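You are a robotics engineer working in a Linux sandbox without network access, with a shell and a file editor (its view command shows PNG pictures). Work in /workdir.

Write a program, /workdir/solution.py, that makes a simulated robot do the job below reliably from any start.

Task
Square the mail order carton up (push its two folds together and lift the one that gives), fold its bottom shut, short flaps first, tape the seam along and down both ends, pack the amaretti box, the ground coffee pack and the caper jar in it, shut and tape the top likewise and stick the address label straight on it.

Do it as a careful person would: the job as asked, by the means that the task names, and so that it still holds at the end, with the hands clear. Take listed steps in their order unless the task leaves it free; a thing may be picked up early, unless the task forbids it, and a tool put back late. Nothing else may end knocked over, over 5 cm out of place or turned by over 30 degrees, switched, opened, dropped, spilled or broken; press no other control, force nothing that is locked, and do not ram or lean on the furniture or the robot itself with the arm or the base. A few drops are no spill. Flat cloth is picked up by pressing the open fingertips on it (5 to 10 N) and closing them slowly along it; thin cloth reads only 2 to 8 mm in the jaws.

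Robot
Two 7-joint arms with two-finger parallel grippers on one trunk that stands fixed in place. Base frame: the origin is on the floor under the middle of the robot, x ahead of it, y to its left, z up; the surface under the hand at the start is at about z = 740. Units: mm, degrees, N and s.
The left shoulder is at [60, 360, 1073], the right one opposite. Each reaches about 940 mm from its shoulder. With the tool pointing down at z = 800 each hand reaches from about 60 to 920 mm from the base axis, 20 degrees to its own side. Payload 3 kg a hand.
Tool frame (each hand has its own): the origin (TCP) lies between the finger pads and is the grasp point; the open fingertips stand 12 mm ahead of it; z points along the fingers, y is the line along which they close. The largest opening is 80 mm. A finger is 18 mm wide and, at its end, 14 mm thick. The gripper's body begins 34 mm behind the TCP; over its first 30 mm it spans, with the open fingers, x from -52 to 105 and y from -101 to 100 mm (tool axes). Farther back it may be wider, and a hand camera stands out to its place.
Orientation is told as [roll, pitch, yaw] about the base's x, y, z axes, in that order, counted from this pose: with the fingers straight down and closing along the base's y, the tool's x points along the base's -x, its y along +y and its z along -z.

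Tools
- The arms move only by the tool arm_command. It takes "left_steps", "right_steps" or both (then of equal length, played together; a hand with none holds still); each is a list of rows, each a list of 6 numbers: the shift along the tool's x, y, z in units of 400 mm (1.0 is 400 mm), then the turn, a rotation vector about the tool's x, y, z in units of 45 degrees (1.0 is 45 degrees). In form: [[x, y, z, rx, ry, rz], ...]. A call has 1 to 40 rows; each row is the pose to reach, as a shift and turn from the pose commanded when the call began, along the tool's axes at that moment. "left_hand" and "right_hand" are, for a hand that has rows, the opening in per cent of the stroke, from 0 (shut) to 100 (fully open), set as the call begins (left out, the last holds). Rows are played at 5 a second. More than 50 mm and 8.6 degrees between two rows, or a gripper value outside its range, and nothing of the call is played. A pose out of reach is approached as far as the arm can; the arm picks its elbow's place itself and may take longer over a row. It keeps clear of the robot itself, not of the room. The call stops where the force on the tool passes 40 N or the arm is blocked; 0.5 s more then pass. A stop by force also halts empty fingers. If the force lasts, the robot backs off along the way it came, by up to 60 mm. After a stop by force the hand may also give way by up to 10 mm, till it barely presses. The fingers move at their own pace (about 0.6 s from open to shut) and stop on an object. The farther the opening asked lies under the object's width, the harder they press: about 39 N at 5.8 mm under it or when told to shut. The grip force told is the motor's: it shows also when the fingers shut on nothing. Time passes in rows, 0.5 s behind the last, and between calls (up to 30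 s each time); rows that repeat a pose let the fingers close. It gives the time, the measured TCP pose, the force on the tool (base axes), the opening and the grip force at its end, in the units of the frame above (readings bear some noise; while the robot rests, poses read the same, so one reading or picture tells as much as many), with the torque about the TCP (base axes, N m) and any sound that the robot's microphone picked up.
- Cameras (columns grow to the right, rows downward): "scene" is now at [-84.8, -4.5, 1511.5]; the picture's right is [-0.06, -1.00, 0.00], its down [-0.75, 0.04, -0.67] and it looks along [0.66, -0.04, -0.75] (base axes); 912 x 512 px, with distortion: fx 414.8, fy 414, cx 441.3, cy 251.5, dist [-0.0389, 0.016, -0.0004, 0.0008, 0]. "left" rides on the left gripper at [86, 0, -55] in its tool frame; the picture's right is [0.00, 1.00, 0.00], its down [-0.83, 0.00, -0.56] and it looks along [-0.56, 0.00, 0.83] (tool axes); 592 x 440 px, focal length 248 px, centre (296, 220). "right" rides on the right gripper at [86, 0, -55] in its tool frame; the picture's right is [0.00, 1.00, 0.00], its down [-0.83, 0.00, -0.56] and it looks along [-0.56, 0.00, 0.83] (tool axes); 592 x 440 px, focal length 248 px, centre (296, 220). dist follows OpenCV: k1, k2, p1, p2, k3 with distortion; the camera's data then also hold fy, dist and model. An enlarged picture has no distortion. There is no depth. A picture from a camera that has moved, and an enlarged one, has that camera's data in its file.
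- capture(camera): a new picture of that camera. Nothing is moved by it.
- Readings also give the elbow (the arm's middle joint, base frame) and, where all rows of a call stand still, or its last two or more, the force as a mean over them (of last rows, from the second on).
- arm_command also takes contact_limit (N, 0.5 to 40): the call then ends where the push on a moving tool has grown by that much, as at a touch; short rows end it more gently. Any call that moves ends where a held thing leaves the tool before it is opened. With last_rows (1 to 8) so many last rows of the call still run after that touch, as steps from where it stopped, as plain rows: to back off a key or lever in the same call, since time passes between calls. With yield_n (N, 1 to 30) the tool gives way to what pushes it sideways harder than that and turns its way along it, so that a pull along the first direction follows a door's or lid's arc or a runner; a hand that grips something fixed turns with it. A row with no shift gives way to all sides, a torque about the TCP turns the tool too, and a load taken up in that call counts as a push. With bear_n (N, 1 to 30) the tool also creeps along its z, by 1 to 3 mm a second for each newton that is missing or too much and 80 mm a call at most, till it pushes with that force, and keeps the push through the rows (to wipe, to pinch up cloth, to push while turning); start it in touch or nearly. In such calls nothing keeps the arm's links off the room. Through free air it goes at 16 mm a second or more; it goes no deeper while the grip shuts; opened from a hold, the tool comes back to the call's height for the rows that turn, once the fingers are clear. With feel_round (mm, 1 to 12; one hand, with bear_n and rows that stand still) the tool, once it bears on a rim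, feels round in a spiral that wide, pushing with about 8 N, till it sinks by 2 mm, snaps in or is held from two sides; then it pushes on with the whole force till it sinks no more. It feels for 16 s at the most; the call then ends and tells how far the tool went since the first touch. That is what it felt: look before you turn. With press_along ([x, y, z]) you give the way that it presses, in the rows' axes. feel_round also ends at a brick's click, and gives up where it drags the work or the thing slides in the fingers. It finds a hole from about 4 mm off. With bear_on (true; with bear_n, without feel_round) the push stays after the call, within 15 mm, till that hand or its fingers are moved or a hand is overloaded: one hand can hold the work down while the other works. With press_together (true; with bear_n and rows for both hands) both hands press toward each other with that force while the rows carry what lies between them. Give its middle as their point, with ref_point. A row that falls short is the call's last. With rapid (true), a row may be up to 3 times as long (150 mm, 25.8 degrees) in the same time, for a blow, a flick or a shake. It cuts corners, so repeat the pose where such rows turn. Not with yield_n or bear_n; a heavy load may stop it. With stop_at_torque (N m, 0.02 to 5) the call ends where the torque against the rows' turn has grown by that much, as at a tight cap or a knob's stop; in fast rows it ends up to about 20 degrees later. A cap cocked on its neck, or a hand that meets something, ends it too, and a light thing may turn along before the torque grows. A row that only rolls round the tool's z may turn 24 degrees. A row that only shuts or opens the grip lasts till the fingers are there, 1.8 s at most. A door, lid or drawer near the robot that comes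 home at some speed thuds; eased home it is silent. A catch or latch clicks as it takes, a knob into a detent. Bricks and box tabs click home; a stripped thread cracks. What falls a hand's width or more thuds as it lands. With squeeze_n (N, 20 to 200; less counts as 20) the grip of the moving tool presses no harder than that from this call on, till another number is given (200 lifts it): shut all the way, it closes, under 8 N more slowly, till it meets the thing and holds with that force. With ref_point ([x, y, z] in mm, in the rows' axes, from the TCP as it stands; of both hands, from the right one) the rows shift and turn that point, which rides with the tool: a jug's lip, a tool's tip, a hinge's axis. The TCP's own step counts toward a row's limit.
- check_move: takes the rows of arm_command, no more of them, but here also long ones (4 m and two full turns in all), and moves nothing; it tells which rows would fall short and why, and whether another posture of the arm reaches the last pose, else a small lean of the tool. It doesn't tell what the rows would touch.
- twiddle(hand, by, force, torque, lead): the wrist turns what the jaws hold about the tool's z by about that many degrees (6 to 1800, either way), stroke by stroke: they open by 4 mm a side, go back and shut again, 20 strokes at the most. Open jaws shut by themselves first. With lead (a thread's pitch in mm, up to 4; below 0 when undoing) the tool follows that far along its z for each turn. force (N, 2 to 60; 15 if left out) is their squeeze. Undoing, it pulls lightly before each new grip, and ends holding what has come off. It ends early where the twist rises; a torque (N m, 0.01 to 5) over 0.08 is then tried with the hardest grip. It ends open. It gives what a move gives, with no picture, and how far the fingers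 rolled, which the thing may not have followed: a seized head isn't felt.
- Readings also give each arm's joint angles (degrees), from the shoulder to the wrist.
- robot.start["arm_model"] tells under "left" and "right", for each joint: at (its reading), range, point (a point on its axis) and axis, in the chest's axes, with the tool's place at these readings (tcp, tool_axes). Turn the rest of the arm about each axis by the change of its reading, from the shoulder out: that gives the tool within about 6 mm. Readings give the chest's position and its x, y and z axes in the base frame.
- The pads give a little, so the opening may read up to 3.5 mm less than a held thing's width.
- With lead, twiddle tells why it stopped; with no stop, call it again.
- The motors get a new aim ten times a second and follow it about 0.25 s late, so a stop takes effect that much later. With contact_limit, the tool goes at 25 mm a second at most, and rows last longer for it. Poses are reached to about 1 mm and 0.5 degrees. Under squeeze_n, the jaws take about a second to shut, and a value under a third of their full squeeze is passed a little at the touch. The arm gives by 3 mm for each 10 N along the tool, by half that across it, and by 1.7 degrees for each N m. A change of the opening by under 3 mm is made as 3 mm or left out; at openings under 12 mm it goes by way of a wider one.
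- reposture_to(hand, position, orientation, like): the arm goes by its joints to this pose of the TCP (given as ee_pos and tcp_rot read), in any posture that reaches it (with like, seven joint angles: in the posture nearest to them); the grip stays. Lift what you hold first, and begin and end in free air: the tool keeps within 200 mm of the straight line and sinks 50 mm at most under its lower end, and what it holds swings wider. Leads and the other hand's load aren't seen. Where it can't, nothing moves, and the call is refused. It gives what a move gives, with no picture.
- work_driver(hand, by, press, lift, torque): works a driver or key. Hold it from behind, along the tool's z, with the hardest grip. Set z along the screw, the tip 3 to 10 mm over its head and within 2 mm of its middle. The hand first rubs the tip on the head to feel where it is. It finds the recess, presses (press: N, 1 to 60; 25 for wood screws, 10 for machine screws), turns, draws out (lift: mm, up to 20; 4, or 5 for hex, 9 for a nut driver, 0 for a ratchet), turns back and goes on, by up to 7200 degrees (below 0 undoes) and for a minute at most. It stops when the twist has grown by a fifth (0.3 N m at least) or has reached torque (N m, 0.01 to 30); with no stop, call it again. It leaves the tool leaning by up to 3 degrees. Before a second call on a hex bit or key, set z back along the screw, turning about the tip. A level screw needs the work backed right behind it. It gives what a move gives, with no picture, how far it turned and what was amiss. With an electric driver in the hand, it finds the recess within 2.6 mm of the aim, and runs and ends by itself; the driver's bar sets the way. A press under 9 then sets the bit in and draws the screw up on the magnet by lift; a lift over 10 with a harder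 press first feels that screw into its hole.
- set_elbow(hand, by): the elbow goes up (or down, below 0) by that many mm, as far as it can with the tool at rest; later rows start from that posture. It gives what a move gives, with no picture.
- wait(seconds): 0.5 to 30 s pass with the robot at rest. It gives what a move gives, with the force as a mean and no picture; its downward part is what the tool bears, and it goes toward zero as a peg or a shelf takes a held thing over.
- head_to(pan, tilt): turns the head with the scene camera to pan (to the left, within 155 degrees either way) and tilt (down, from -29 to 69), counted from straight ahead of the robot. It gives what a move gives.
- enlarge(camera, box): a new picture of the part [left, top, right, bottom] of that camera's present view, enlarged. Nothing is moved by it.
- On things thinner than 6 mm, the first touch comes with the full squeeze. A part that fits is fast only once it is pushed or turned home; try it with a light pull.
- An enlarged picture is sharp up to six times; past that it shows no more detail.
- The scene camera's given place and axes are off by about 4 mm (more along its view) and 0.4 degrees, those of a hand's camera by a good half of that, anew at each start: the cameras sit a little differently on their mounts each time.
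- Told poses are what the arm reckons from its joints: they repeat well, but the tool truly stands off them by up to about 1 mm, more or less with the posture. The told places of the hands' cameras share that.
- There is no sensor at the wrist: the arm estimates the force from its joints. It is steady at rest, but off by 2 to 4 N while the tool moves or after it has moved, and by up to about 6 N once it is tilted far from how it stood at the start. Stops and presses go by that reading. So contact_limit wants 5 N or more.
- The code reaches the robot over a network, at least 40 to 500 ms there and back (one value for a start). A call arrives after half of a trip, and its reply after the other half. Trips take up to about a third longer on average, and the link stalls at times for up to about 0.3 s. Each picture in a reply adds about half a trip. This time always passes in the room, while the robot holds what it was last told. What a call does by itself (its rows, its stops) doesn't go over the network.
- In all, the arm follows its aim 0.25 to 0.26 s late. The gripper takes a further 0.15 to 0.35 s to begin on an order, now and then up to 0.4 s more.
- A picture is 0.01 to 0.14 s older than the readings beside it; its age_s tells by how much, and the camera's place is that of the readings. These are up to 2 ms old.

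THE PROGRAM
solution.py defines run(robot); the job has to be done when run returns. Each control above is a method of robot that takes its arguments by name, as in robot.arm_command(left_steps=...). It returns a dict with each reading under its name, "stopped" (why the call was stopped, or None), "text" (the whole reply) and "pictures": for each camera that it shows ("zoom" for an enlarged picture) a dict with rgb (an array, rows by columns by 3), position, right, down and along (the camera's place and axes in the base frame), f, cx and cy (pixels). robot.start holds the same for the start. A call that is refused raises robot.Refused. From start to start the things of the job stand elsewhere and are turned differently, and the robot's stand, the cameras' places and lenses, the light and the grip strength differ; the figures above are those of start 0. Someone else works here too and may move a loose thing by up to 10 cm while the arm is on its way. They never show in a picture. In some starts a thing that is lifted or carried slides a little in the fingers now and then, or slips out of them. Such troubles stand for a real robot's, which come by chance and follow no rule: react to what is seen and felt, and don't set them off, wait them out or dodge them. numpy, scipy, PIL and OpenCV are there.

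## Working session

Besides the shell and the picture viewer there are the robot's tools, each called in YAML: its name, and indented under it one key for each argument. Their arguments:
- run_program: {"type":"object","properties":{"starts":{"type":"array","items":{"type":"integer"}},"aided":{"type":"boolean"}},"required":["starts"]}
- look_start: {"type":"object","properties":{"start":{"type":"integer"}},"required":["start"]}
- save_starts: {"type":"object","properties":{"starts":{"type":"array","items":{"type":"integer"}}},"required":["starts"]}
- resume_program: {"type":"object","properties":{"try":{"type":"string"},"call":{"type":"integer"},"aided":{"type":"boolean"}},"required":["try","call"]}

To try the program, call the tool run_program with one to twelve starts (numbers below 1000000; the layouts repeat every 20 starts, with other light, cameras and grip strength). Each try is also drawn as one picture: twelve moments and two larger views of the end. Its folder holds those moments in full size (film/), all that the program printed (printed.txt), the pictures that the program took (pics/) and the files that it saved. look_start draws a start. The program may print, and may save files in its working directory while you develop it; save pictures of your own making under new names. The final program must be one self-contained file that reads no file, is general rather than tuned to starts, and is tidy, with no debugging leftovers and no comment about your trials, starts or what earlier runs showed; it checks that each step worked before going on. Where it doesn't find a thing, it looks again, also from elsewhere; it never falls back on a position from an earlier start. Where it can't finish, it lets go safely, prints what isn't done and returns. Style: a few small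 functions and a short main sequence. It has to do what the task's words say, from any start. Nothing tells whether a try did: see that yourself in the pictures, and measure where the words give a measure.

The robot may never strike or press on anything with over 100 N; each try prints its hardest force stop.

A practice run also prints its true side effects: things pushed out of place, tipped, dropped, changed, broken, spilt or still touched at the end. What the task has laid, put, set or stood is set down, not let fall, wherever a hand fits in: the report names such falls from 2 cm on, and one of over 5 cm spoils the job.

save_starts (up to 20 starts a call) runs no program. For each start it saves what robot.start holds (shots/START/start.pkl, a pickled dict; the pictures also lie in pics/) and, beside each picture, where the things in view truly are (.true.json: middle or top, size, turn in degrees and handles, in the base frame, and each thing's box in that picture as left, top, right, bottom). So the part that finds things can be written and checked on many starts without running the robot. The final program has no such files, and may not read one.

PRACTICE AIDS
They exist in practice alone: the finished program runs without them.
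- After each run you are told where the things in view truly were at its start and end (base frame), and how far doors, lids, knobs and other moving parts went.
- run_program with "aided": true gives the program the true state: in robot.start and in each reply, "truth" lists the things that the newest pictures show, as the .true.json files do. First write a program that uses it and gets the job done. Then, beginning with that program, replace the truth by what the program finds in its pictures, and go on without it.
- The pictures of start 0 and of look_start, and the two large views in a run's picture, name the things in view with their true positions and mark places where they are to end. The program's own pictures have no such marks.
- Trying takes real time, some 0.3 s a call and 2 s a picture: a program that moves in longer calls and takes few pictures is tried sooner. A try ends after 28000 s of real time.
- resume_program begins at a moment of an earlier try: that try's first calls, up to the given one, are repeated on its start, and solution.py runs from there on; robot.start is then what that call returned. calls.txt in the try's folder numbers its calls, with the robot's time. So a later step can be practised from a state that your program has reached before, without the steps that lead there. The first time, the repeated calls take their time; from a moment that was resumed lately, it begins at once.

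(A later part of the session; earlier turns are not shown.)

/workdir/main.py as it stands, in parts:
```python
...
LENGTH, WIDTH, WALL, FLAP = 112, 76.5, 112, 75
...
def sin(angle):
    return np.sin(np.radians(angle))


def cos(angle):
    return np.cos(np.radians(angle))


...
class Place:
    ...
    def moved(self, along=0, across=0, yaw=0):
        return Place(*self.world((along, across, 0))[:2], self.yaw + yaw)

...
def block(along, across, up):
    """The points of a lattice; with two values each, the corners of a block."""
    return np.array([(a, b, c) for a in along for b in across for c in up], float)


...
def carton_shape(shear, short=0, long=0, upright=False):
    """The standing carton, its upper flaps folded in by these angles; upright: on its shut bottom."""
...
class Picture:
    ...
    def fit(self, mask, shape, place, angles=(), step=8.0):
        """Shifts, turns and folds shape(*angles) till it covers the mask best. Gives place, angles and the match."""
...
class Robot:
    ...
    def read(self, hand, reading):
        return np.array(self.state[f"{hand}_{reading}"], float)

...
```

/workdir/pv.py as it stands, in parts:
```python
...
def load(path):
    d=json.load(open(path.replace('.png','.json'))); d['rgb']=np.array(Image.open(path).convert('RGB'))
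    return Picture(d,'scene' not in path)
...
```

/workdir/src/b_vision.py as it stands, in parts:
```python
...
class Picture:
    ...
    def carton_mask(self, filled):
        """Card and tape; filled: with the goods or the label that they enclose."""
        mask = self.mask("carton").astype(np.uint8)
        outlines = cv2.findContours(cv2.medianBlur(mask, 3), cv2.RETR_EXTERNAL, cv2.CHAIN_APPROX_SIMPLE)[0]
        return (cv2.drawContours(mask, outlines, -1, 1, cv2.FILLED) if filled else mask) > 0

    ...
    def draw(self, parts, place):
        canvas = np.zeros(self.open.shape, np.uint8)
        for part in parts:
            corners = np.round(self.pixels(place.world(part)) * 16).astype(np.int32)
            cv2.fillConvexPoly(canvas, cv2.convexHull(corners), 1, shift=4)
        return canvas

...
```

```bash
cd /workdir && sed -n 350,700p src/e_steps.py; cat src/f_main.py
```

```text
def release_gun(robot):
    robot.grip(52, RIGHT)
    robot.shift(RIGHT, 60 * Z, step=15)


def drag_gun(robot, start, end):
    """Slides the gun over the table by the rear of its handle."""
    grasp_gun(robot, start.moved(-85))
    robot.shift(RIGHT, np.r_[end.xy - start.xy, 0], step=8)
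    release_gun(robot)


def take_gun(robot, bench):
    place = sight_gun(robot, bench.dropped_gun or bench.gun)
    if not bench.dropped_gun:
        bench.gun = place
    if handy(place) != place:
        drag_gun(robot, place, handy(place))
        place = sight_gun(robot, handy(place))
    grasp_gun(robot, place)
    handle = place.world(patch((-130, -90), (-20, -12)) + 37 * Z)
    require(robot.picture(RIGHT).shows("red", handle).mean() > 0.5, "the tape gun has been moved")


def return_gun(robot, bench):
    grasp = propped(handy(bench.gun).pose(*GUN_GRIP))
    robot.move(RIGHT, offset(grasp, 250 * Z), offset(grasp, 30 * Z))
    robot.move(RIGHT, grasp, step=4, contact_limit=10)
    release_gun(robot)
    bench.dropped_gun = None
    if handy(bench.gun) != bench.gun:
        drag_gun(robot, handy(bench.gun), bench.gun)
    robot.rest(RIGHT)


@contextmanager
def using_gun(robot, bench):
    """Lifts the tape gun and lays it back, also after a trouble. If it slips out, it is looked for under the hand."""
    take_gun(robot, bench)
    try:
        robot.shift(RIGHT, 60 * Z, step=10)
        robot.shift(RIGHT, 200 * Z, step=25)
        yield
        return_gun(robot, bench)
    except Trouble:
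        if robot.holds(RIGHT):
            robot.shift(RIGHT, (0, -150, 120), step=20)
            return_gun(robot, bench)
        else:
            bench.dropped_gun = Place(*robot.aim[RIGHT][0][:2])
        raise


def hold_long_flaps(robot, bench):
    """The left hand straddles the seam and wipes both long flaps down; the right one looks from the side."""
    box, rim = bench.carton, bench.rim
    robot.move(LEFT, box.pose(-70, 0, rim + 130), box.pose(-70, 0, rim + 85), grip=80)
    robot.move(LEFT, box.pose(-70, 0, rim + 56), step=6)
    for fold in range(50, 91, 10):
        out, up = WIDTH - 60 * sin(fold) + 2 * cos(fold), 60 * cos(fold) + 2 * sin(fold) + TIP - 3 * (fold == 90)
        robot.move(LEFT, box.pose(-70, 0, rim + up), step=4, grip=2 * out)
    robot.move(RIGHT, box.pose(30, -170, rim + 190, yaw=90))
    picture = robot.picture(RIGHT)
    seen, _, match = picture.fit(picture.carton_mask(bench.upright), lambda: carton_shape(90, 90, 90, bench.upright), box)
    require(match > 0.75 and distance(seen.xy, box.xy) < 10, "the long flaps did not go down")


class Roller:
    """Leads the gun's roller round the carton: its places are (along, up from the top, the handle's tilt, across)."""

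    def __init__(self, robot, box, rim):
        self.robot, self.box, self.top = robot, box, rim + 2
        self.felt = np.zeros(3)  # the carton's offset from where it was seen, in its own axes

    def pose(self, along, up, tilt, across=0):
        return self.box.pose(*self.felt + (along, across, self.top + up), yaw=-90, roll=90, pitch=-tilt)

    def grasp(self, place):
        return propped(offset(self.pose(*place), tool=ROLLER))

    def reaches(self, *places):
        """Tells if the arm gets there, with the handle's end clear of the arm's own column."""
        ends = [offset(self.pose(*place), tool=HANDLE_END)[0][:2] for place in places]
        return distance(ends, SHOULDER[RIGHT]).min() > 84 and self.robot.reaches(RIGHT, *map(self.grasp, places))

    def roll(self, *places, step=4):
        self.robot.move(RIGHT, *map(self.grasp, places), step=step)

    def push(self, place, outward):
        """Goes there and tells the carton's push, from the wrist's force and torque together."""
        self.roll(place)
        way = self.box.axes @ outward
        lever = np.cross(self.pose(*place)[0] - self.robot.aim[RIGHT][0], way) / 1000
        force, torque = self.robot.read(RIGHT, "ft_force"), self.robot.read(RIGHT, "ft_torque")
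        return (force @ way + 50 * torque @ lever) / (1 + 50 * lever @ lever)

    def press(self, outward, clear, *places):
        """Creeps up to a face from so far off. Then it goes deeper from place to place, till the tape is well pressed on."""
        self.felt += clear * outward
        pushes = []
        while len(pushes) < 4 or pushes[-1] < np.mean(pushes[:3]) + 2:
            require(len(pushes) < 20, "the roller does not meet the carton")
            self.felt -= 1.5 * outward
            pushes.append(self.push(places[0], outward))
        for place in places:
            self.felt -= np.clip(0.7 * (np.mean(pushes[:3]) + 5.5 - pushes[-1]), 0, 1.5) * outward
            pushes.append(self.push(place, outward))


def run_tape(robot, box, rim):
    """Rolls tape up the far end, along the seam and down the near end, and cuts it."""
    roller = Roller(robot, box, rim)
    roller.roll((40, 80, 30, -250), (110, 45, 10, -60), (140, 25, 0), step=30)
    roller.roll((140, -48, 0), step=12)
    roller.press(X, 17, *[(116, up, 0) for up in (-48, -48, -48, -40, -31, -22, -13)])
    roller.roll((116, 0, 0), (117, 7, 3), (114, 14, 6), (103, 20, 10))
    roller.press(Z, 12, *[(along, 10, 10) for along in (103, 103, 103, 103, 97, 91, 85)])
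    roller.roll((70, 9, 10), step=5)
    robot.shift(LEFT, 30 * Z, step=5)
    robot.shift(LEFT, box.axes @ (0, 170, 60), step=25, grip=80)
    roller.roll((-80, 9, 12), step=5)
    robot.move(LEFT, from_side(box, LEFT, 30, 82, rim + 53, 40))
    robot.move(LEFT, from_side(box, LEFT, 30, 52, rim + 18, 40), step=10)
    robot.move(LEFT, from_side(box, LEFT, 30, 52, rim + 1, 40), step=2)
    roller.roll((-116, 10, 11), (-124, 14, 11), (-136, 11, 11), (-136, -4, 15), (-136, -10, 50))
    # The flatter the gun lies, the harder it can press without prising the fingers apart.
    tilt = next((tilt for tilt in (74, 68, 62, 56) if roller.reaches((-141, -9, tilt), (-120, -49, tilt))), 50)
    roller.press(-X, 19, *[(-122, up, tilt) for up in (-9, -9, -9, -17, -25, -33, -41, -49)])
    roller.roll((-122, -50, 42), (-124, -50, 36), (-128, -50, 27))
    robot.shift(RIGHT, box.axes @ (-20, 0, 0), step=4)
    robot.shift(RIGHT, (-10, -70, 20), step=10)
    robot.shift(LEFT, (0, 20, 30), step=8)
    robot.shift(RIGHT, (0, -150, 60))
    robot.rest(LEFT)


def is_taped(robot, bench):
    """Looks at the strip from above and from beyond each end, where it has to stand out from the wall."""
    sight_carton(robot, bench, short=90, long=90)
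    box, rim = bench.carton, bench.rim
    seam, ends = box.world(block(range(-100, 101, 5), (-8, 8), [rim + 4])), []
    covered = robot.picture(RIGHT).shows("tape", seam)
    for end, yaw in ((-1, 0), (1, 180)):
        robot.move(RIGHT, box.pose(end * 110, 0, rim + 150, yaw))
        picture = robot.picture(RIGHT)
        covered |= picture.shows("tape", seam)
        strip, wall = (picture.tones_at(box.world(block([end * 115], (-out, out), rim - np.arange(12, 32, 2)))) for out in (8, 45))
        ends.append(distance(strip[:, :2], wall[:, :2]) > 0.055)
    return min(part.mean() for part in (covered, *ends)) > 0.8


def tape_seam(robot, bench):
    sight_carton(robot, bench, short=90, long=40)
    robot.rest(RIGHT)
    hold_long_flaps(robot, bench)
    with using_gun(robot, bench):
        run_tape(robot, bench.carton, bench.rim)
    require(is_taped(robot, bench), "the tape does not cover the seam and both ends")


# ---------------------------------------------------------------- turning over and packing

def quarter_turn(robot, start, end, tip, grasp, axes):
    """Squeezes the carton between the hands at grasp (along and up from its middle) and tips it away from the robot."""
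    places = between(start, end, 91)

    def squeeze(hand, angle, clear, lift):
        tipped = places[angle].axes @ turn(Y, angle)
        middle = places[angle].world((middle_height(tip + angle) + lift) * Z)
        return middle + tipped @ (grasp[0], SIDE[hand] * (91.8 + clear), grasp[1]), tipped @ axes[hand]

    robot.both(squeeze, (0, 40, 30), grip=40)
    robot.both(squeeze, (0, 10, 0), step=20)
    robot.both(squeeze, (0, -4, 0), (0, -4, 12), step=3)
    robot.both(squeeze, *[(angle, -4, 12) for angle in range(5, 91, 5)], step=20)
    require((robot.read(LEFT, "ft_force") - robot.read(RIGHT, "ft_force"))[1] > 5, "the carton slipped from between the hands")
    robot.both(squeeze, (90, -4, 1), (90, 10, 1), step=3)
    robot.both(squeeze, (90, 40, 30), step=25)


def sight_tipped_carton(robot, bench):
    """Tells how far the carton has been tipped from bottom up: 0, 90 or 180."""
    return sight_shape(robot, bench, tipped_shape, ([90], [180 * bench.upright]), 470)[0]


def turn_over(robot, bench):
    """Tips the carton onto its far end and on onto its bottom; it ends on its spot."""
    tip = sight_tipped_carton(robot, bench)
    box, spot, origin = bench.carton, bench.spot, Place(0, 0)
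    if tip < 180:
        robot.both(lambda hand: from_side(box, hand, -68, 170, 290, 40), ())
        if tip < 90:
            near = box.moved(-68)  # the squeeze turns the carton about this point, to where the wrists can follow
            box = Place(near.x, near.y, min(near.yaw, askew(spot).yaw - 2)).moved(68)
            quarter_turn(robot, box, spot, 0, (-68, 75), {hand: from_side(origin, hand, 0, 0, 0, 82)[1] for hand in SIDE})
            box = bench.carton = spot
        bench.upright = True
        axes = {hand: turn(Y, -90) @ from_side(origin, hand, 0, 0, 0, 78)[1] @ turn(Z, 180) for hand in SIDE}
        quarter_turn(robot, box, spot, 90, (-15.5, 68), axes)
        robot.both(lambda hand: (spot.world((30, SIDE[hand] * 170, 230)), robot.aim[hand][1]), ())
        robot.both(lambda hand: spot.pose(0, SIDE[hand] * 230, 300), ())
        robot.rest(LEFT)
    require(sight_tipped_carton(robot, bench) == 180, "the carton is not upright")


PACKING = {  # where each goes (along, across, the hand's yaw), the TCP's height there, and where it is lowered
    "amaretti box": ((-57, 15, -180), 77, -40),
    "ground coffee pack": ((60, 15, 0), 77, 52),
    "caper jar": ((3, -41, -90), 69, 3),
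}


def is_packed(robot, bench, name):
    """Looks into the carton for one of the goods that was last held over it."""
    box, (colour, size, _) = bench.carton, GOODS[name]
    along, across, _ = box.local(bench.goods[name].world(0 * Z))
    if abs(along) > LENGTH or abs(across) > WIDTH:
        return False
    robot.move(LEFT, box.pose(along, across, CARRY, PACKING[name][0][2]))
    floor = box.world(block(range(-100, 101, 4), range(-64, 65, 4), [size[2] + 7]))
    return robot.picture(LEFT).shows(colour, floor).sum() * 4 ** 2 > 0.2 * size[0] * size[1]


def lower_into_carton(robot, bench, name):
    box, ((along, across, yaw), low, entry) = bench.carton, PACKING[name]
    with carrying(robot, bench, name, LEFT, CARRY):
        robot.move(LEFT, *[box.pose(entry, across + out, up, yaw) for out, up in ((150, CARRY), (0, CARRY), (0, 185))])
        robot.move(LEFT, box.pose(entry, across, 110, yaw), box.pose(along, across, 95, yaw),
                   box.pose(along, across, low, yaw), step=5, contact_limit=15)
        require(robot.aim[LEFT][0][2] < TABLE + low + 14, f"the {name} does not go into the carton")
    robot.grip(robot.read(LEFT, "opening") + 9, LEFT, bear_n=12)
    bench.goods[name] = box.moved(along, across)
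    robot.shift(LEFT, 60 * Z, step=12)


def pack_good(robot, bench, name):
    if is_packed(robot, bench, name):
        return
    sight_good(robot, bench, name, choose_hand(bench.goods[name]))
    if min(choose_grasp(bench, name, LEFT)[1], spare_reach(LEFT, bench.goods[name])) < -5:
        park_good(robot, bench, name, [(bench.carton, (-130, 130), (-160, 160))])
    robot.rest(LEFT)
    sight_carton(robot, bench, long=-52)
    robot.rest(RIGHT)
    lower_into_carton(robot, bench, name)
    require(is_packed(robot, bench, name), f"the {name} is not in the carton")


def pack_goods(robot, bench):
    robot.rest(RIGHT)
    for name in list(bench.goods):
        attempt(pack_good, robot, bench, name)
        del bench.goods[name]
    robot.rest(LEFT)


# ---------------------------------------------------------------- the label

def clear_the_feeder(robot, bench):
    """Pushes the carton to the right as far as the hand needs to get at the label."""
    sight_carton(robot, bench, short=90, long=90)
    box = bench.carton
    for shift in range(0, 200, 10):
        there = box.moved(0, -shift)
        points = there.world(patch((-114, 114), (-78, 78)))
        room = min(gap(points, bench.label, (-235, -57), (-50, 50)), gap(points, bench.label, (-150, -57), (-115, 0)))
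        if room > 10 or gap(bench.gun_points(), there, (-114, 114), (-78, 78)) < 30:
            break
    if shift:
        robot.rest(RIGHT)
        robot.move(LEFT, from_side(box, LEFT, 0, 110, 200, 25), grip=80)
        robot.move(LEFT, from_side(box, LEFT, 0, 100, 90, 25), step=20)
        robot.move(LEFT, from_side(box, LEFT, 0, 87 - shift, 90, 25), from_side(box, LEFT, 0, 105 - shift, 95, 25), step=8)
        robot.rest(LEFT)
        bench.carton = there
        sight_carton(robot, bench, short=90, long=90)


def peel_label(robot, bench):
    def finder(picture):
        return find_label(picture, within(bench.label, 200))
    bench.label = search(finder, "label", robot, RIGHT, bench.label.moved(-40), 270)

    def pinch(along, up):
        return bench.label.pose(along, 0, up, yaw=90, pitch=-55)

    robot.move(RIGHT, bench.carton.pose(-60, -60, 320, yaw=90), pinch(-125, 260), pinch(-115, 150), grip=30)
    robot.move(RIGHT, pinch(-85, 95), step=15)
    robot.move(RIGHT, pinch(-55, 77), step=4)
    robot.move(RIGHT, pinch(-52, 85), step=3, grip=16)
    robot.move(RIGHT, pinch(-47, 93), step=3)
    robot.grip(0, RIGHT, squeeze_n=20)
    robot.move(RIGHT, pinch(-65, 100), pinch(-85, 125), pinch(-85, 160), step=5)
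    robot.move(RIGHT, pinch(-85, 250), step=15)


def lay_label(robot, box):
    """Lays the label lengthwise on the right half of the top, from its far end, which the left hand pins down."""
    def held(along, up):
        return box.pose(along, -36, WALL + up, yaw=90, pitch=-30)

    def pin(out, up):
        return from_side(box.moved(46, -14, -10), LEFT, 0, out, WALL + up, 45)

    robot.move(RIGHT, held(10, 142), step=25)
    robot.move(RIGHT, held(10, 105), held(2, 94), held(-12, 79), held(-26, 60), held(-35, 44), held(-40, 32), step=4)
    robot.move(LEFT, pin(190, 150), pin(85, 80), grip=0)
    robot.move(LEFT, pin(23, 30), pin(0, 18), step=20)
    robot.move(LEFT, pin(0, 5.4), step=3)
    robot.grip(16, RIGHT)
    robot.move(RIGHT, held(-56, 32), step=3)
    with suppress(OutOfReach):
        robot.move(RIGHT, held(-85, 57), step=8)
        robot.move(RIGHT, box.pose(-85, -90, 270, yaw=90), step=25)
    robot.rest(RIGHT)
    robot.shift(LEFT, 25 * Z, step=8)
    robot.rest(LEFT)


def press_label(robot, label):
    robot.move(RIGHT, label.pose(0, 0, WALL + 90), grip=0)
    for along in (40, 0, -40):
        robot.move(RIGHT, label.pose(along, 0, WALL + 30), step=20)
        robot.move(RIGHT, label.pose(along, 0, WALL + TIP - 1), label.pose(along, 0, WALL + 30), step=3)


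def label_on_carton(robot, box):
    robot.move(RIGHT, box.pose(0, -36, 330))
    return find_label(robot.picture(RIGHT), within(box, 90), WALL + 4)


def stick_label(robot, bench):
    if label_on_carton(robot, bench.carton) is None:
        clear_the_feeder(robot, bench)
        peel_label(robot, bench)
        lay_label(robot, bench.carton)
    label = label_on_carton(robot, bench.carton)
    require(label is not None and abs(wrap(label.yaw - bench.carton.yaw, 180)) < 8, "the label is not straight on the carton")
    press_label(robot, label)
    robot.rest(RIGHT)


# ---------------------------------------------------------------- the job

STEPS = (make_room, open_carton, stand_carton_up, square_carton, turn_carton_to_spot, fold_short_bottom_flaps,
         fold_long_bottom_flaps, tape_seam, turn_over, splay_top, pack_goods, fold_top, tape_seam, stick_label)


def attempt(step, robot, *arguments):
    """Does a step; after a trouble, the hands let go and it begins again with a new look."""
    for tries_left in (2, 1, 0):
        try:
            return step(robot, *arguments)
        except Trouble as trouble:
            print(f"{step.__name__}: {trouble}")
            robot.let_go()
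            require(tries_left, trouble)


def run(controls):
    robot, to_do = Robot(controls), list(STEPS)
    try:
        bench = attempt(survey, robot)
        while to_do:
            attempt(to_do[0], robot, bench)
            to_do.pop(0)
    except Trouble:
        print("Not done:", ", ".join(step.__name__.replace("_", " ") for step in to_do))
```

```bash
cd /workdir && cat dev.py mk.sh ed.py; ls; cat extra.py 2>/dev/null; cat tv5.py; cat lg.sh tr.sh
```

```text
# ================================================================ development overlay
import json as _json, pickle as _pickle, time as _time, traceback as _tb
np.set_printoptions(precision=1, suppress=True, linewidth=200)
_log = open('log.txt', 'w')
def _p(*a): print(*a, file=_log, flush=True)
class _Spy:
    def __init__(s, c):
        s.c = c; s.start = c.start; s.n = 0; s.T = {}; s.pics = {}; s.Refused = c.Refused; s.note(c.start); s.n = CALL0; s.last = c.start
    def note(s, r):
        s.n += 1
        if r.get('pictures'):
            s.now = {t['name'].replace('mail order carton ', ''): t for t in r.get('truth') or []}
            s.T.update(s.now); s.pics[s.n] = s.now
        return r
    def __getattr__(s, name):
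        def call(**kw):
            r = s.note(getattr(s.c, name)(**kw))
            if name in ('arm_command', 'wait', 'reposture_to'):
                s.last = r
                hs = [h for h in SIDE if h + '_steps' in kw or h == kw.get('hand')] or list(SIDE)
                fr = [f for f in _tb.extract_stack()[:-1] if f.name not in ('call', 'play', 'move', 'shift', 'both', 'grip', 'force', 'roll', 'carry_good', '__enter__', '__exit__', 'push', '_play', 'press')][-1]
                _p('[%d] %s:%d t=%.0f' % (s.n, fr.name + '-REPOSTURE' * (name == 'reposture_to'), fr.lineno, r['clock']), ' | '.join('%s p%s r%s F%s T%s o%.1f g%d e%d' % (h[0], np.array(r[h + '_ee_pos']), np.array(r[h + '_tcp_rot']).round().astype(int), np.array(r[h + '_ft_force']), (100 * np.array(r[h + '_ft_torque'])).round().astype(int), r[h + '_opening'], r[h + '_finger_force'], r[h + '_elbow'][2]) for h in hs), np.round(r[hs[0] + '_joint angles']).astype(int) if fr.name == 'rest' else '', r['text'].split('clock:')[0].strip()[:200])
            elif name in ('capture', 'enlarge'):
                _p('[%d] picture %s' % (s.n, kw['camera']), s.carton(s.now), s.gun(s.now))
                d = dict(list(r['pictures'].values())[-1] if name == 'enlarge' else r['pictures'][kw['camera']]); f = 'p%03d_%s' % (s.n, kw['camera'])
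                cv2.imwrite(f + '.png', d.pop('rgb')[:, :, 2::-1]); _json.dump(d, open(f + '.json', 'w'), default=lambda v: np.asarray(v).tolist())
            return r
        return call
    def gun(s, T):
        t = T.get('red tape gun')
        return 'gun%s y%d t%d h%s' % (t['centre'], t['yaw'], t['tilt'], t['handles'][0]) if t and t['centre'][2] > 775 else ''
    def carton(s, T):
        o = ['%s=%d' % (''.join(w[0] for w in n.split()), t['now']) for n, t in sorted(T.items()) if 'now' in t]
        if 'left wall' in T and 'right wall' in T:
            a, b = (np.array(T[k]['centre']) for k in ('left wall', 'right wall')); d = a - b
            o.append('C%s yaw %.1f' % ((a + b) / 2, wrap(np.degrees(np.arctan2(d[1], d[0])), 180, 45)))
        elif 'inside' in T: o.append('I%s %s' % (T['inside']['top'], T['inside']['yaw']))
        return ' '.join(o)
_fit = Picture.fit
_search = search
def search(finder, what, robot, hand, near, up):
    found = _search(finder, what, robot, hand, near, up)
    t = robot.controls.now.get({'label': 'address label', 'tape gun': 'red tape gun', 'flat carton': 'mail order carton'}.get(what, what))
    p = found[0] if isinstance(found, tuple) else found
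    e = ''
    if t:
        q = Place(*t['centre'][:2], t['yaw']).moved(75 * (what == 'flat carton')); e = 'err %.1f %.1f %.1f' % (p.x - q.x, p.y - q.y, wrap(p.yaw - q.yaw, 90))
    _p('   saw %s (%.1f %.1f %.1f)' % (what, p.x, p.y, p.yaw), found[1] if isinstance(found, tuple) else '', e, 'match %.2f' % Picture.last_match)
    return found
def _fit2(s, *a, **k):
    r = _fit(s, *a, **k); Picture.last_match = r[2]; Picture.last = r[0]; return r
Picture.fit = _fit2
def run(controls):
    spy = _Spy(controls); robot = Robot(spy); t0 = _time.time(); names = [s.__name__ for s in STEPS]; name = 'survey'
    try:
        if FROM:
            d = _pickle.load(open('/workdir/runs/%s/after_%s.pkl' % (FROM[0], FROM[1]), 'rb'))
            P = lambda v: Place(*v) if isinstance(v, tuple) else {k: P(x) for k, x in v.items()} if isinstance(v, dict) else v
            robot.camera_error = d.pop('camera_error', robot.camera_error)
            bench = Bench(**{k: P(v) for k, v in d.items()})
        else: bench = attempt(survey, robot); _p('camera error', robot.camera_error[RIGHT], 'front', bench.front, 'spot', choose_spot(bench))
        for step in STEPS[names.index(FROM[1]) + 1 if FROM else 0:]:
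            name = step.__name__; _p('==', name)
            DO(step, robot, bench)
            U = lambda v: (v.x, v.y, v.yaw) if isinstance(v, Place) else {k: U(x) for k, x in v.items()} if isinstance(v, dict) else v
            _pickle.dump({'camera_error': robot.camera_error, **{k: U(v) for k, v in vars(bench).items()}}, open('after_%s.pkl' % name, 'wb'))
            _p('-- done', name, 'at call', spy.n)
            if name == UNTIL: break
        print('reached', name, 'call', spy.n)
    except Exception as e:
        _p(_tb.format_exc()); print('FAILED in', name, 'call', spy.n, repr(e)[:200])
        try: robot.picture('scene')
        except Exception: pass
    _json.dump(spy.pics, open('truth.json', 'w'))
    print('clock', spy.last['clock'], 'real %.0f s' % (_time.time() - t0))
def DO(step, robot, bench): attempt(step, robot, bench) if RETRY else step(robot, bench)
RETRY = True
_let_go = Robot.let_go
def _lg(s):
    _p('!! TROUBLE', _tb.format_exc().strip().split('\n')[-1][:200]); s.picture('scene'); _let_go(s)
Robot.let_go = _lg
_share = Picture.shows
def _sh(s, c, p):
    v = _share(s, c, p); _p('   shows %s %.2f (%d)' % (c, v.mean(), v.sum())); return v
Picture.shows = _sh
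_hold = hold_long_flaps
def hold_long_flaps(robot, bench):
    try: _hold(robot, bench)
    finally: _p('   held at (%.1f %.1f %.1f) match %.2f' % (Picture.last.x, Picture.last.y, Picture.last.yaw, Picture.last_match))
_push = Roller.push
def _pu(s, place, outward):
    v = _push(s, place, outward); _p('   push %.1f at' % v, place, s.felt); return v
Roller.push = _pu
def tape_bottom(robot, bench): tape_seam(robot, bench)
def tape_top(robot, bench): tape_seam(robot, bench)
STEPS = STEPS[:7] + (tape_bottom,) + STEPS[8:12] + (tape_top,) + STEPS[13:]
#!/bin/bash
# mk.sh [until] [from_run after_step]: builds solution.py with the dev overlay
cd /workdir; cat src/[a-f]_*.py > main.py; cat main.py dev.py > solution.py
echo "UNTIL='${1:-}'" >> solution.py
if [ -n "$2" ]; then C=$(grep -- "-- done $3 at" runs/$2/log.txt | awk '{print $NF}'); echo "FROM=('$2','$3'); CALL0=$C" >> solution.py; echo "resume $2 call $C"; else echo "FROM=None; CALL0=0" >> solution.py; fi
[ -f extra.py ] && cat extra.py >> solution.py
python3 -m py_compile solution.py
V, M, P, E, F, G = ['/workdir/src/%s.py' % n for n in ('b_vision', 'c_motion', 'd_plan', 'e_steps', 'f_main', 'a_geometry')]
def sub(f, a, b, n=1):
    s = open(f).read(); assert s.count(a) == n, (s.count(a), a); open(f, 'w').write(s.replace(a, b))
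def cut(f, a, b, new):
    s = open(f).read(); i = s.index(a); j = s.index(b, i + 1) if b else len(s); open(f, 'w').write(s[:i] + new + s[j:])
__pycache__
chk.py
chk2.py
chk3.py
cls.py
cstat.py
dev.py
drift.py
ed.py
geo.py
kin.py
last.sh
lay.py
lays.py
lg.sh
lib0.py
main.py
mk.sh
mont.py
pic.py
pics
pv.py
runs
scan_extra.py
shots
solution.py
src
src_054
src_055
src_057
src_062
src_065
src_070
src_072
start0
t1.py
t2.py
t3.py
t4.py
t5.py
t6.py
t7.py
t8.py
t9.py
tab.py
tclear.py
tdraw.py
tl.sh
tplan.py
tr.sh
tspot.py
tv1.py
tv2.py
tv3.py
tv4.py
tv5.py
v
# benchmark of carton sightings: python3 tv5.py 'glob' variant...
from pv import *
import re,os,collections,pickle,multiprocessing as mp
near=lambda v,o:min(o,key=lambda x:abs(x-v))
def cases(pat):
    for r in sorted(glob.glob(pat)):
        if not os.path.exists(r+'/after_make_room.pkl'): continue
        log=open(r+'/log.txt').read(); ce=pickle.load(open(r+'/after_make_room.pkl','rb'))['camera_error']['right']; seen=set()
        for part in log.split('\n== ')[1:]:
            step=part.split('\n')[0]
            for m in re.finditer(r'\[(\d+)\] picture right [^\n]*C\[\s*(\S+)\s+(\S+)\s+(\S+)\s*\] yaw (\S+)[^\n]*\n\s+saw carton \((\S+) (\S+) (\S+)\) \[(.*?)\]',part):
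                a=list(map(float,m[9].split())); t=Place(float(m[2]),float(m[3]),wrap(float(m[5]),180,float(m[8]))); z=float(m[4]); up=790<z<805 and len(a)==3
                if len(a)==1:
                    if step=='turn_over': continue
                    kind='lying%d'%near(a[0],(2,30)); g=None
                else: g=(90 if up else near(a[0],(28,80,90)),0 if a[1]<50 else 92,near(a[2],(0,40,-52,90))); kind='%s %d %d %d'%('UP' if up else 'dn',*g)
                if kind in seen: continue
                seen.add(kind); yield r,int(m[1]),kind,t,g,up,ce
def work(c):
    r,n,kind,t,g,up,ce=c; p=load(f'{r}/p{n:03d}_right.png'); p.origin-=DOWN@ce; out=[]; open0=p.open.copy()
    for v in sys.argv[2:]:
        p.open=open0.copy(); T=p.tones
        if v=='now': mask=None
        else:
            lim,dark=map(float,v.split(',')); COLOURS['carton']=[CARD,TAPE,((0.08,0.29),(-0.52,-0.15),(-9,lim),ANY)]
            p.open&=T[...,2]>dark
        mask=p.carton_mask(up); s0=t.moved(-7,5,2)
        fits=[p.fit(mask,lambda *a:carton_shape(*a,up),s0,g,step=16)] if g else [p.fit(mask,lying_shape,s0,[x],step=16) for x in (2,20,35)]
        q,a,mt=max(fits,key=lambda f:f[2]); out.append(np.r_[t.local(q.world(0*Z))[:2],wrap(q.yaw-t.yaw,180),mt])
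    return kind,out,r,n
if __name__=='__main__':
    R=collections.defaultdict(list)
    for kind,out,r,n in mp.Pool(2).imap(work,list(cases(sys.argv[1]))): R[kind].append((out,r[5:]+':%d'%n))
    for k in sorted(R):
        v=np.array([x[0] for x in R[k]]); print(k,len(v))
        for i,n in enumerate(sys.argv[2:]):
            e=v[:,i]; print('  %-9s mean %4.1f %4.1f %4.1f | max %4.1f %4.1f %4.1f | match min %.2f  worst %s'%(n,*e.mean(0)[:3],*abs(e).max(0)[:3],e[:,3].min(),R[k][np.hypot(e[:,0],e[:,1]).argmax()][1]))
#!/bin/bash
# lg.sh run [from_step] [to_step]: compact log
sed -n "/^== ${2:-}/,/^-- done ${3:-zzz}/p" /workdir/runs/$1*/log.txt | grep -v " rest:\| search:" | sed 's/  */ /g; s/\[ /[/g; s/ \]/]/g; s/\. / /g; s/\.\]/]/g; s/ t=[0-9]*//; s/the commanded pose.*//' | cut -c1-230
#!/bin/bash
# tr.sh RUN_startS n [max]: the n lines before each trouble
grep -B${2:-2} -m${3:-9} "TROUBLE" /workdir/runs/$1/log.txt | sed 's/  */ /g; s/\[ /[/g; s/ \]/]/g; s/\. / /g; s/\.\]/]/g; s/ t=[0-9]*//; s/the commanded pose.*//; s/<run_path>\.//; s/ T\[[^]]*\]//g' | cut -c1-210
```

```bash
cd /workdir && python3 tv5.py 'runs/073_start*' now 0.2,-9 0.2,-0.8; cat pv.py; cat mont.py; cat kin.py | head -60
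```

```text
UP 90 0 -52 8
  now       mean  1.2 -0.1  0.2 | max  3.1  2.1  0.8 | match min 0.95  worst 073_start23:254
  0.2,-9    mean  1.2 -0.1  0.2 | max  3.1  2.1  0.8 | match min 0.95  worst 073_start23:254
  0.2,-0.8  mean  1.0 -0.0  0.2 | max  3.1  2.1  0.8 | match min 0.95  worst 073_start23:254
UP 90 0 0 8
  now       mean -0.6  0.1  0.2 | max  2.5  1.8  0.8 | match min 0.91  worst 073_start23:247
  0.2,-9    mean -0.6  0.1  0.2 | max  2.5  1.8  0.8 | match min 0.91  worst 073_start23:247
  0.2,-0.8  mean -0.1  0.1  0.2 | max  4.2  1.8  0.7 | match min 0.90  worst 073_start21:293
UP 90 92 40 7
  now       mean  0.9  1.0  0.6 | max  1.6  2.9  1.4 | match min 0.95  worst 073_start23:363
  0.2,-9    mean  0.9  1.0  0.6 | max  1.6  2.9  1.4 | match min 0.95  worst 073_start23:363
  0.2,-0.8  mean  0.9  1.0  0.6 | max  1.6  2.9  1.4 | match min 0.95  worst 073_start23:363
UP 90 92 90 7
  now       mean  0.2  0.3  0.2 | max  1.4  1.8  0.5 | match min 0.97  worst 073_start23:459
  0.2,-9    mean  0.2  0.3  0.2 | max  1.4  1.8  0.5 | match min 0.97  worst 073_start23:459
  0.2,-0.8  mean  0.2  0.3  0.2 | max  1.4  1.8  0.5 | match min 0.97  worst 073_start23:459
dn 28 0 0 8
  now       mean -2.2 -2.4  1.4 | max  4.8  3.3  2.0 | match min 0.95  worst 073_start22:108
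  0.2,-9    mean -2.2 -2.4  1.4 | max  4.8  3.3  2.0 | match min 0.95  worst 073_start22:108
  0.2,-0.8  mean -2.3 -2.5  1.3 | max  4.8  3.9  2.0 | match min 0.96  worst 073_start22:108
dn 80 0 0 7
  now       mean  1.3 -2.1  0.4 | max  9.2  4.6  0.8 | match min 0.71  worst 073_start38:115
  0.2,-9    mean  1.3 -2.1  0.4 | max  9.2  4.6  0.8 | match min 0.71  worst 073_start38:115
  0.2,-0.8  mean  1.4 -1.9  0.5 | max  7.2  4.1  1.4 | match min 0.78  worst 073_start38:115
dn 90 0 0 8
  now       mean  0.2 -3.1  0.3 | max  2.8  4.7  0.8 | match min 0.80  worst 073_start23:94
  0.2,-9    mean  0.2 -3.1  0.3 | max  2.8  4.7  0.8 | match min 0.80  worst 073_start23:94
  0.2,-0.8  mean  0.2 -2.5  0.3 | max  2.7  4.8  1.1 | match min 0.82  worst 073_start23:94
dn 90 92 0 8
  now       mean  0.8 -3.6  0.5 | max  1.7  7.5  1.1 | match min 0.88  worst 073_start22:146
  0.2,-9    mean  0.8 -3.6  0.5 | max  1.7  7.5  1.1 | match min 0.88  worst 073_start22:146
  0.2,-0.8  mean  0.9 -3.4  0.6 | max  2.7  8.0  1.1 | match min 0.90  worst 073_start22:146
dn 90 92 40 8
  now       mean  0.9  0.4  0.3 | max  3.0  2.7  0.8 | match min 0.92  worst 073_start23:127
  0.2,-9    mean  0.9  0.4  0.3 | max  3.0  2.7  0.8 | match min 0.92  worst 073_start23:127
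  0.2,-0.8  mean  1.2  0.4  0.4 | max  2.6  1.8  0.8 | match min 0.95  worst 073_start23:127
dn 90 92 90 8
  now       mean -0.0  0.1  0.6 | max  1.5  1.8  1.0 | match min 0.97  worst 073_start23:220
  0.2,-9    mean -0.0  0.1  0.6 | max  1.5  1.8  1.0 | match min 0.97  worst 073_start23:220
  0.2,-0.8  mean -0.0  0.1  0.6 | max  1.5  1.8  1.0 | match min 0.97  worst 073_start23:220
lying2 1
  now       mean -0.2  0.4  0.2 | max  0.2  0.4  0.2 | match min 0.98  worst 073_start20:35
  0.2,-9    mean -0.2  0.4  0.2 | max  0.2  0.4  0.2 | match min 0.98  worst 073_start20:35
  0.2,-0.8  mean -0.2  0.4  0.2 | max  0.2  0.4  0.2 | match min 0.98  worst 073_start20:35
lying30 1
  now       mean  2.8  0.5  0.0 | max  2.8  0.5  0.0 | match min 0.97  worst 073_start20:49
  0.2,-9    mean  2.8  0.5  0.0 | max  2.8  0.5  0.0 | match min 0.97  worst 073_start20:49
  0.2,-0.8  mean  2.8  0.5  0.0 | max  2.8  0.5  0.0 | match min 0.97  worst 073_start20:49
import json,glob,sys
from PIL import Image
exec(''.join(open(f'/workdir/src/{f}.py').read() for f in ('a_geometry','b_vision','c_motion','d_plan','e_steps')))
np.set_printoptions(precision=2,suppress=True,linewidth=200)
def load(path):
    d=json.load(open(path.replace('.png','.json'))); d['rgb']=np.array(Image.open(path).convert('RGB'))
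    return Picture(d,'scene' not in path)
PAL={'card':(200,160,90),'red':(255,0,0),'green':(0,200,0),'gold':(255,255,0),'white':(255,255,255),'table':(70,70,90),'tape':(255,120,0)}
def classes(p):
    o=np.zeros(p.open.shape+(3,),np.uint8)
    for c in PAL: o[p.mask(c)]=PAL.get(c,(0,255,255))
    return o
import sys
from PIL import Image, ImageDraw
# mont.py out cols width files...
out,cols,w=sys.argv[1],int(sys.argv[2]),int(sys.argv[3]); fs=sys.argv[4:]
ims=[Image.open(f).convert('RGB') for f in fs]
ims=[i.resize((w,int(i.height*w/i.width)),Image.LANCZOS) for i in ims]
rows=[ims[i:i+cols] for i in range(0,len(ims),cols)]
H=sum(max(i.height for i in r) for r in rows)
W=Image.new('RGB',(cols*w,H)); y=0; k=0
for r in rows:
    for j,i in enumerate(r):
        W.paste(i,(j*w,y)); ImageDraw.Draw(W).text((j*w+3,y+2),fs[k].split('/')[-1],fill=(255,255,0)); k+=1
    y+=max(i.height for i in r)
W.save(out)
import pickle,numpy as np
from scipy.spatial.transform import Rotation as Rot
AM=pickle.load(open('/workdir/shots/0/start.pkl','rb'))['arm_model']
CH=np.array([0,0,1072.8])
def rod(a,t):
    K=np.array([[0,-a[2],a[1]],[a[2],0,-a[0]],[-a[1],a[0],0]]); return np.eye(3)+np.sin(t)*K+(1-np.cos(t))*K@K
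class Arm:
    def __init__(s,h):
        m=AM[h]; s.at=np.array(m['at']); s.rg=np.array(m['range']); s.pt=np.array(m['point'])+CH
        s.ax=np.array(m['axis']); s.ax/=np.linalg.norm(s.ax,axis=1)[:,None]; s.tcp=np.array(m['tcp'])+CH; s.R=np.array(m['tool_axes']).T
    def fk(s,q):
        R=np.eye(3); t=np.zeros(3); P=[];A=[]
        for i in range(7):
            p=R@s.pt[i]+t; a=R@s.ax[i]; P.append(p); A.append(a)
            M=rod(a,np.radians(q[i]-s.at[i])); R=M@R; t=M@(t-p)+p
        return R@s.tcp+t,R@s.R,np.array(P),np.array(A)
    def ik(s,p,R,q,it=60,null=0.1):
        q=np.array(q,float); mid=s.rg.mean(1); hw=(s.rg[:,1]-s.rg[:,0])/2
        for k in range(it):
            p1,R1,P,A=s.fk(q); e=np.r_[(p-p1)/300,Rot.from_matrix(R@R1.T).as_rotvec()]
            J=np.r_[np.cross(A,p1-P).T/300,A.T]; Ji=J.T@np.linalg.inv(J@J.T+1e-3*np.eye(6))
            u=(q-mid)/hw; g=-null*u**5*(k<it-8)
            d=Ji@e+(np.eye(7)-Ji@J)@g; d*=min(1,.3/(np.abs(d).max()+1e-9))
            q=np.clip(q+np.degrees(d),s.rg[:,0]+1,s.rg[:,1]-1)
        p1,R1,P,A=s.fk(q)
        return q,np.linalg.norm(p-p1)+3*np.degrees(Rot.from_matrix(R@R1.T).magnitude()),P
    def margin(s,q): return np.minimum(q-s.rg[:,0],s.rg[:,1]-q).min()
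    def track(s,poses,q=None,show=True):
        from lib0 import lerp,angle
        q=s.at if q is None else q; a=s.fk(q)[:2]; worst=(0,999)
        for b in poses:
            b=(np.array(b[0],float),b[1]); n=int(max(1,np.linalg.norm(b[0]-a[0])/40,angle(a[1],b[1])/8)); m=999;E=0
            for k in range(1,n+1):
                q,e,P=s.ik(*lerp(a,b,k/n),q,14); m=min(m,s.margin(q)); E=max(E,e)
            if show: print('  p',b[0].round(),'q',q.round(),'err %.0f margin %.0f'%(E,m),'elbow',P[3].round(),'wrist',P[4].round())
            a=b
        return q
ARM={h:Arm(h) for h in ('left','right')}
```

```bash
cd /workdir && cat > tshow.py <<'EOF'
from pv import *
import re
out=[]
for a in sys.argv[1:]:
    r,n=a.split(':'); f=f'runs/{r}/p{int(n):03d}_right.png'; p=load(f)
    rgb=np.array(Image.open(f).convert('RGB')); m=p.carton_mask(False)
    o=rgb.copy(); o[m]=(0.5*o[m]+(0,127,0)).astype(np.uint8)
    out.append(np.vstack([rgb,o]))
Image.fromarray(np.hstack(out)).save('v/m.png')
EOF
python3 tshow.py 073_start38:115 073_start23:94 073_start22:146
```

```text
(no output)
```

View /workdir/v/m.png

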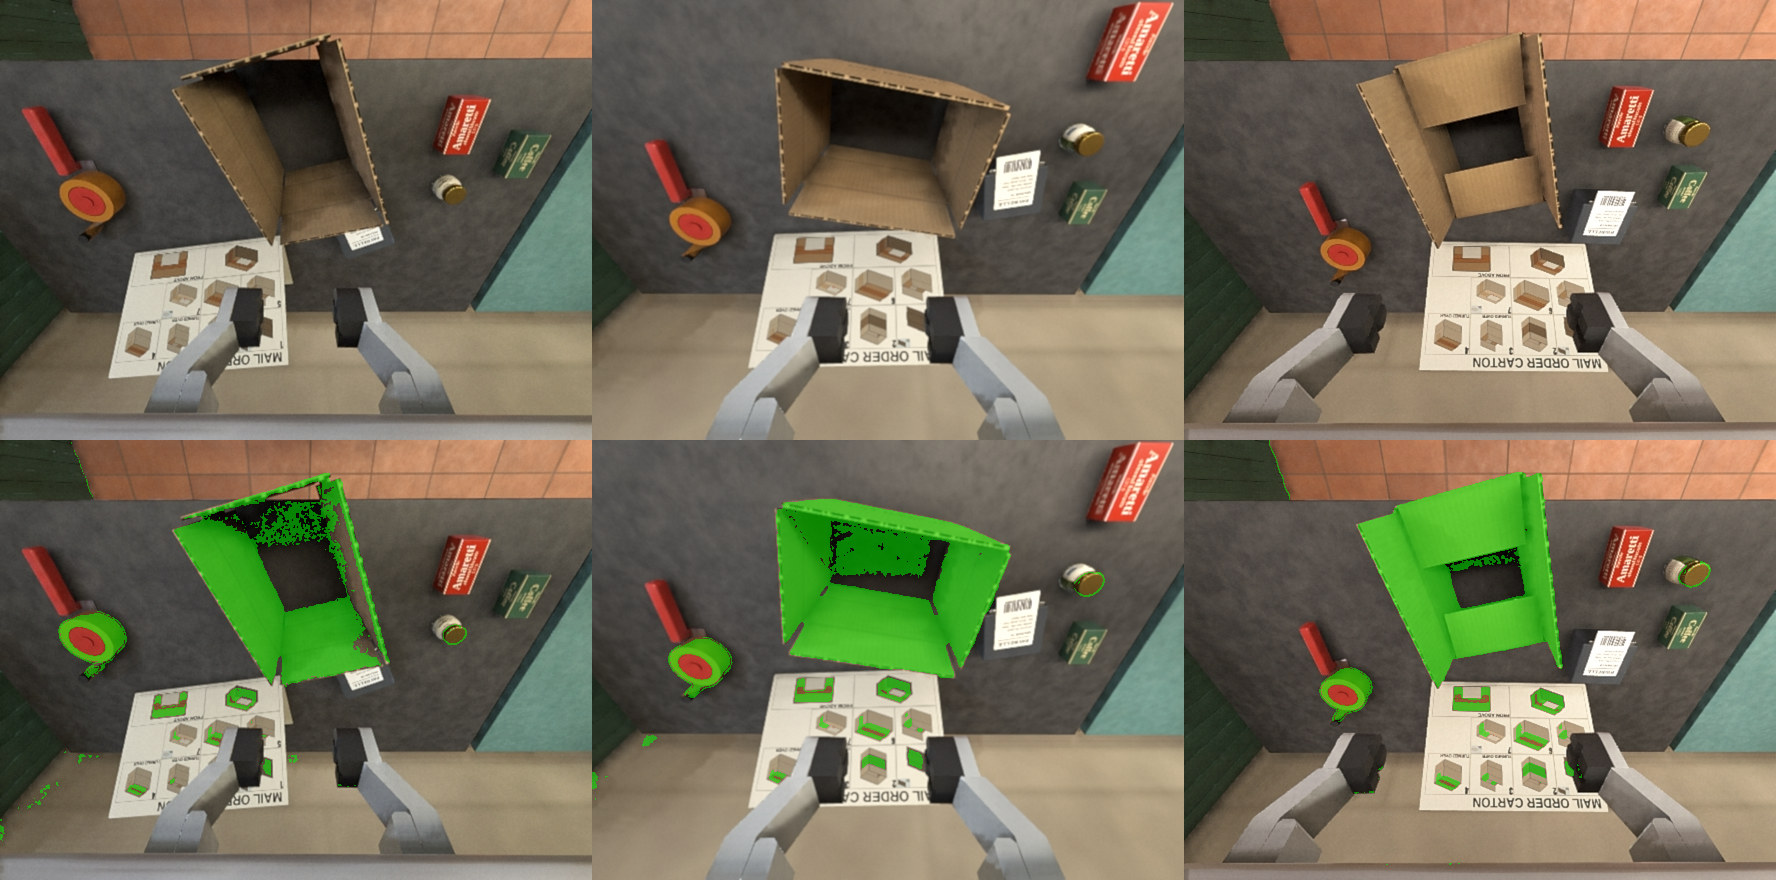

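```bash
cd /workdir && python3 - <<'EOF'
s=open('tv5.py').read()
i=s.index("        if v=='now'"); j=s.index("        q,a,mt=max")
s=s[:i]+'''        s0=t.moved(-7,5,2); shape=lambda *a:carton_shape(*a,up)
        def plated(shear,*a):
            slant=np.array([cos(shear),sin(shear),0])
            return carton_shape(shear,*a,up)+[block((-1,1),(-1,1),(0,1))@(LENGTH*X,WIDTH*slant,(WALL+FLAP*(not up))*Z)]
        mask=p.carton_mask(up)
        if v.startswith('fill'):
            m=cv2.morphologyEx(p.mask('carton').astype(np.uint8),cv2.MORPH_CLOSE,np.ones((int(v[4:]),)*2))
            o=cv2.findContours(cv2.medianBlur(m,3),cv2.RETR_EXTERNAL,cv2.CHAIN_APPROX_SIMPLE)[0]
            mask=cv2.drawContours(m,o,-1,1,cv2.FILLED)>0; shape=plated
        if v=='core':
            # the middle counts as carton in both mask and model
            if g:
                q,a,_=p.fit(mask,shape,s0,g,step=16); mask=mask|(cv2.erode(p.draw(plated(*a)[-1:],q),np.ones((9,9)))>0); shape=plated
        fits=[p.fit(mask,shape,s0,g,step=16)] if g else [p.fit(mask,lying_shape,s0,[x],step=16) for x in (2,20,35)]
'''+s[j:]
open('tv6.py','w').write(s)
EOF
python3 tv6.py 'runs/07[23]_start*' now fill1 fill7 core
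```

```text
UP 90 0 -52 10
  now       mean  1.5 -0.4  0.1 | max  3.1  2.5  0.8 | match min 0.95  worst 072_start7:239
  fill1     mean  1.5 -0.4  0.1 | max  3.1  2.5  0.8 | match min 0.95  worst 072_start7:239
  fill7     mean  1.3 -0.3  0.2 | max  3.2  2.6  0.8 | match min 0.95  worst 073_start23:254
  core      mean  1.5 -0.4  0.1 | max  3.1  2.5  0.8 | match min 0.95  worst 072_start7:239
UP 90 0 0 10
  now       mean -0.2  0.1  0.2 | max  2.5  1.8  0.8 | match min 0.91  worst 073_start23:247
  fill1     mean -0.2  0.1  0.2 | max  2.5  1.8  0.8 | match min 0.91  worst 073_start23:247
  fill7     mean -0.2  0.2  0.3 | max  3.1  2.2  0.8 | match min 0.98  worst 073_start23:247
  core      mean -0.2  0.1  0.2 | max  2.5  1.8  0.8 | match min 0.92  worst 073_start23:247
UP 90 92 40 9
  now       mean  0.9  1.2  0.7 | max  1.7  2.9  1.4 | match min 0.95  worst 073_start23:363
  fill1     mean  0.9  1.2  0.7 | max  1.7  2.9  1.4 | match min 0.95  worst 073_start23:363
  fill7     mean  0.9  1.2  0.7 | max  1.7  2.9  1.4 | match min 0.95  worst 073_start23:363
  core      mean  0.9  1.2  0.7 | max  1.7  2.9  1.4 | match min 0.95  worst 073_start23:363
UP 90 92 90 12
  now       mean -1.1  0.1 -0.6 | max  9.1 20.5 12.4 | match min 0.85  worst 072_start18:264
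  fill1     mean -1.1  0.0 -0.6 | max  9.1 20.5 12.4 | match min 0.85  worst 072_start18:264
  fill7     mean -1.4  1.8  0.5 | max 12.2 12.3  2.0 | match min 0.85  worst 072_start16:230
  core      mean -1.1  0.0 -0.6 | max  9.1 20.5 12.4 | match min 0.85  worst 072_start18:264
dn 28 0 0 16
  now       mean -2.0 -3.0  1.5 | max  4.8  5.9  2.0 | match min 0.94  worst 072_start18:83
  fill1     mean -2.3 -3.1  1.4 | max  6.6  5.4  2.0 | match min 0.96  worst 073_start38:84
  fill7     mean -2.5 -3.1  1.3 | max  7.1  5.4  2.0 | match min 0.96  worst 073_start22:108
  core      mean -2.1 -2.9  1.4 | max  4.8  5.9  2.0 | match min 0.95  worst 072_start18:83
dn 80 0 0 14
  now       mean  1.0 -1.9  0.3 | max  6.6  8.7  0.8 | match min 0.72  worst 072_start18:115
  fill1     mean  3.7 -2.6  0.2 | max 30.4 18.0  1.3 | match min 0.61  worst 072_start18:115
  fill7     mean  2.3 -2.7  0.4 | max 18.4 20.3  0.8 | match min 0.66  worst 072_start18:115
  core      mean  1.5 -2.3  0.1 | max 12.2 14.3  1.6 | match min 0.88  worst 072_start18:115
dn 90 0 0 16
  now       mean  0.4 -2.9  0.3 | max  2.8  5.1  0.8 | match min 0.80  worst 073_start23:94
  fill1     mean -0.2 -2.4  0.3 | max  8.7  4.2  2.0 | match min 0.76  worst 072_start18:100
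  fill7     mean -0.2 -2.4  0.3 | max  7.9  4.2  2.0 | match min 0.90  worst 072_start18:100
  core      mean -0.1 -2.4  0.2 | max  6.3  4.5  1.4 | match min 0.91  worst 072_start18:100
dn 90 92 0 16
  now       mean  1.0 -2.2  0.4 | max  2.1  7.5  1.1 | match min 0.86  worst 073_start22:146
  fill1     mean  1.1 -2.9  0.3 | max  2.3  8.9  0.8 | match min 0.82  worst 072_start18:127
  fill7     mean  1.2 -2.3  0.3 | max  2.3  8.0  0.8 | match min 0.96  worst 073_start22:146
  core      mean  1.1 -2.3  0.3 | max  2.3  8.2  0.8 | match min 0.91  worst 073_start22:146
dn 90 92 40 15
  now       mean  1.0  0.6  0.4 | max  3.0  3.8  0.8 | match min 0.92  worst 073_start23:127
  fill1     mean  1.0  0.6  0.3 | max  2.7  3.8  1.4 | match min 0.95  worst 072_start1:154
  fill7     mean  1.0  0.6  0.3 | max  2.7  3.8  1.4 | match min 0.95  worst 072_start1:154
  core      mean  1.0  0.6  0.3 | max  2.7  3.8  1.4 | match min 0.95  worst 072_start1:154
dn 90 92 90 16
  now       mean  0.5  0.2  0.5 | max  2.3  2.6  1.0 | match min 0.95  worst 072_start1:251
  fill1     mean  0.4  0.2  0.5 | max  2.1  2.6  0.8 | match min 0.96  worst 072_start1:251
  fill7     mean  0.4  0.2  0.5 | max  2.1  2.6  0.8 | match min 0.96  worst 072_start1:251
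  core      mean  0.6  0.2  0.5 | max  2.3  2.6  0.8 | match min 0.96  worst 072_start1:251
lying2 1
  now       mean -0.2  0.4  0.2 | max  0.2  0.4  0.2 | match min 0.98  worst 073_start20:35
  fill1     mean -0.2  0.4  0.2 | max  0.2  0.4  0.2 | match min 0.98  worst 073_start20:35
  fill7     mean -0.2  0.4  0.2 | max  0.2  0.4  0.2 | match min 0.98  worst 073_start20:35
  core      mean -0.2  0.4  0.2 | max  0.2  0.4  0.2 | match min 0.98  worst 073_start20:35
lying30 1
  now       mean  2.8  0.5  0.0 | max  2.8  0.5  0.0 | match min 0.97  worst 073_start20:49
  fill1     mean  2.8  0.5  0.0 | max  2.8  0.5  0.0 | match min 0.98  worst 073_start20:49
  fill7     mean  2.8  0.5  0.0 | max  2.8  0.5  0.0 | match min 0.98  worst 073_start20:49
  core      mean  2.8  0.5  0.0 | max  2.8  0.5  0.0 | match min 0.97  worst 073_start20:49
```

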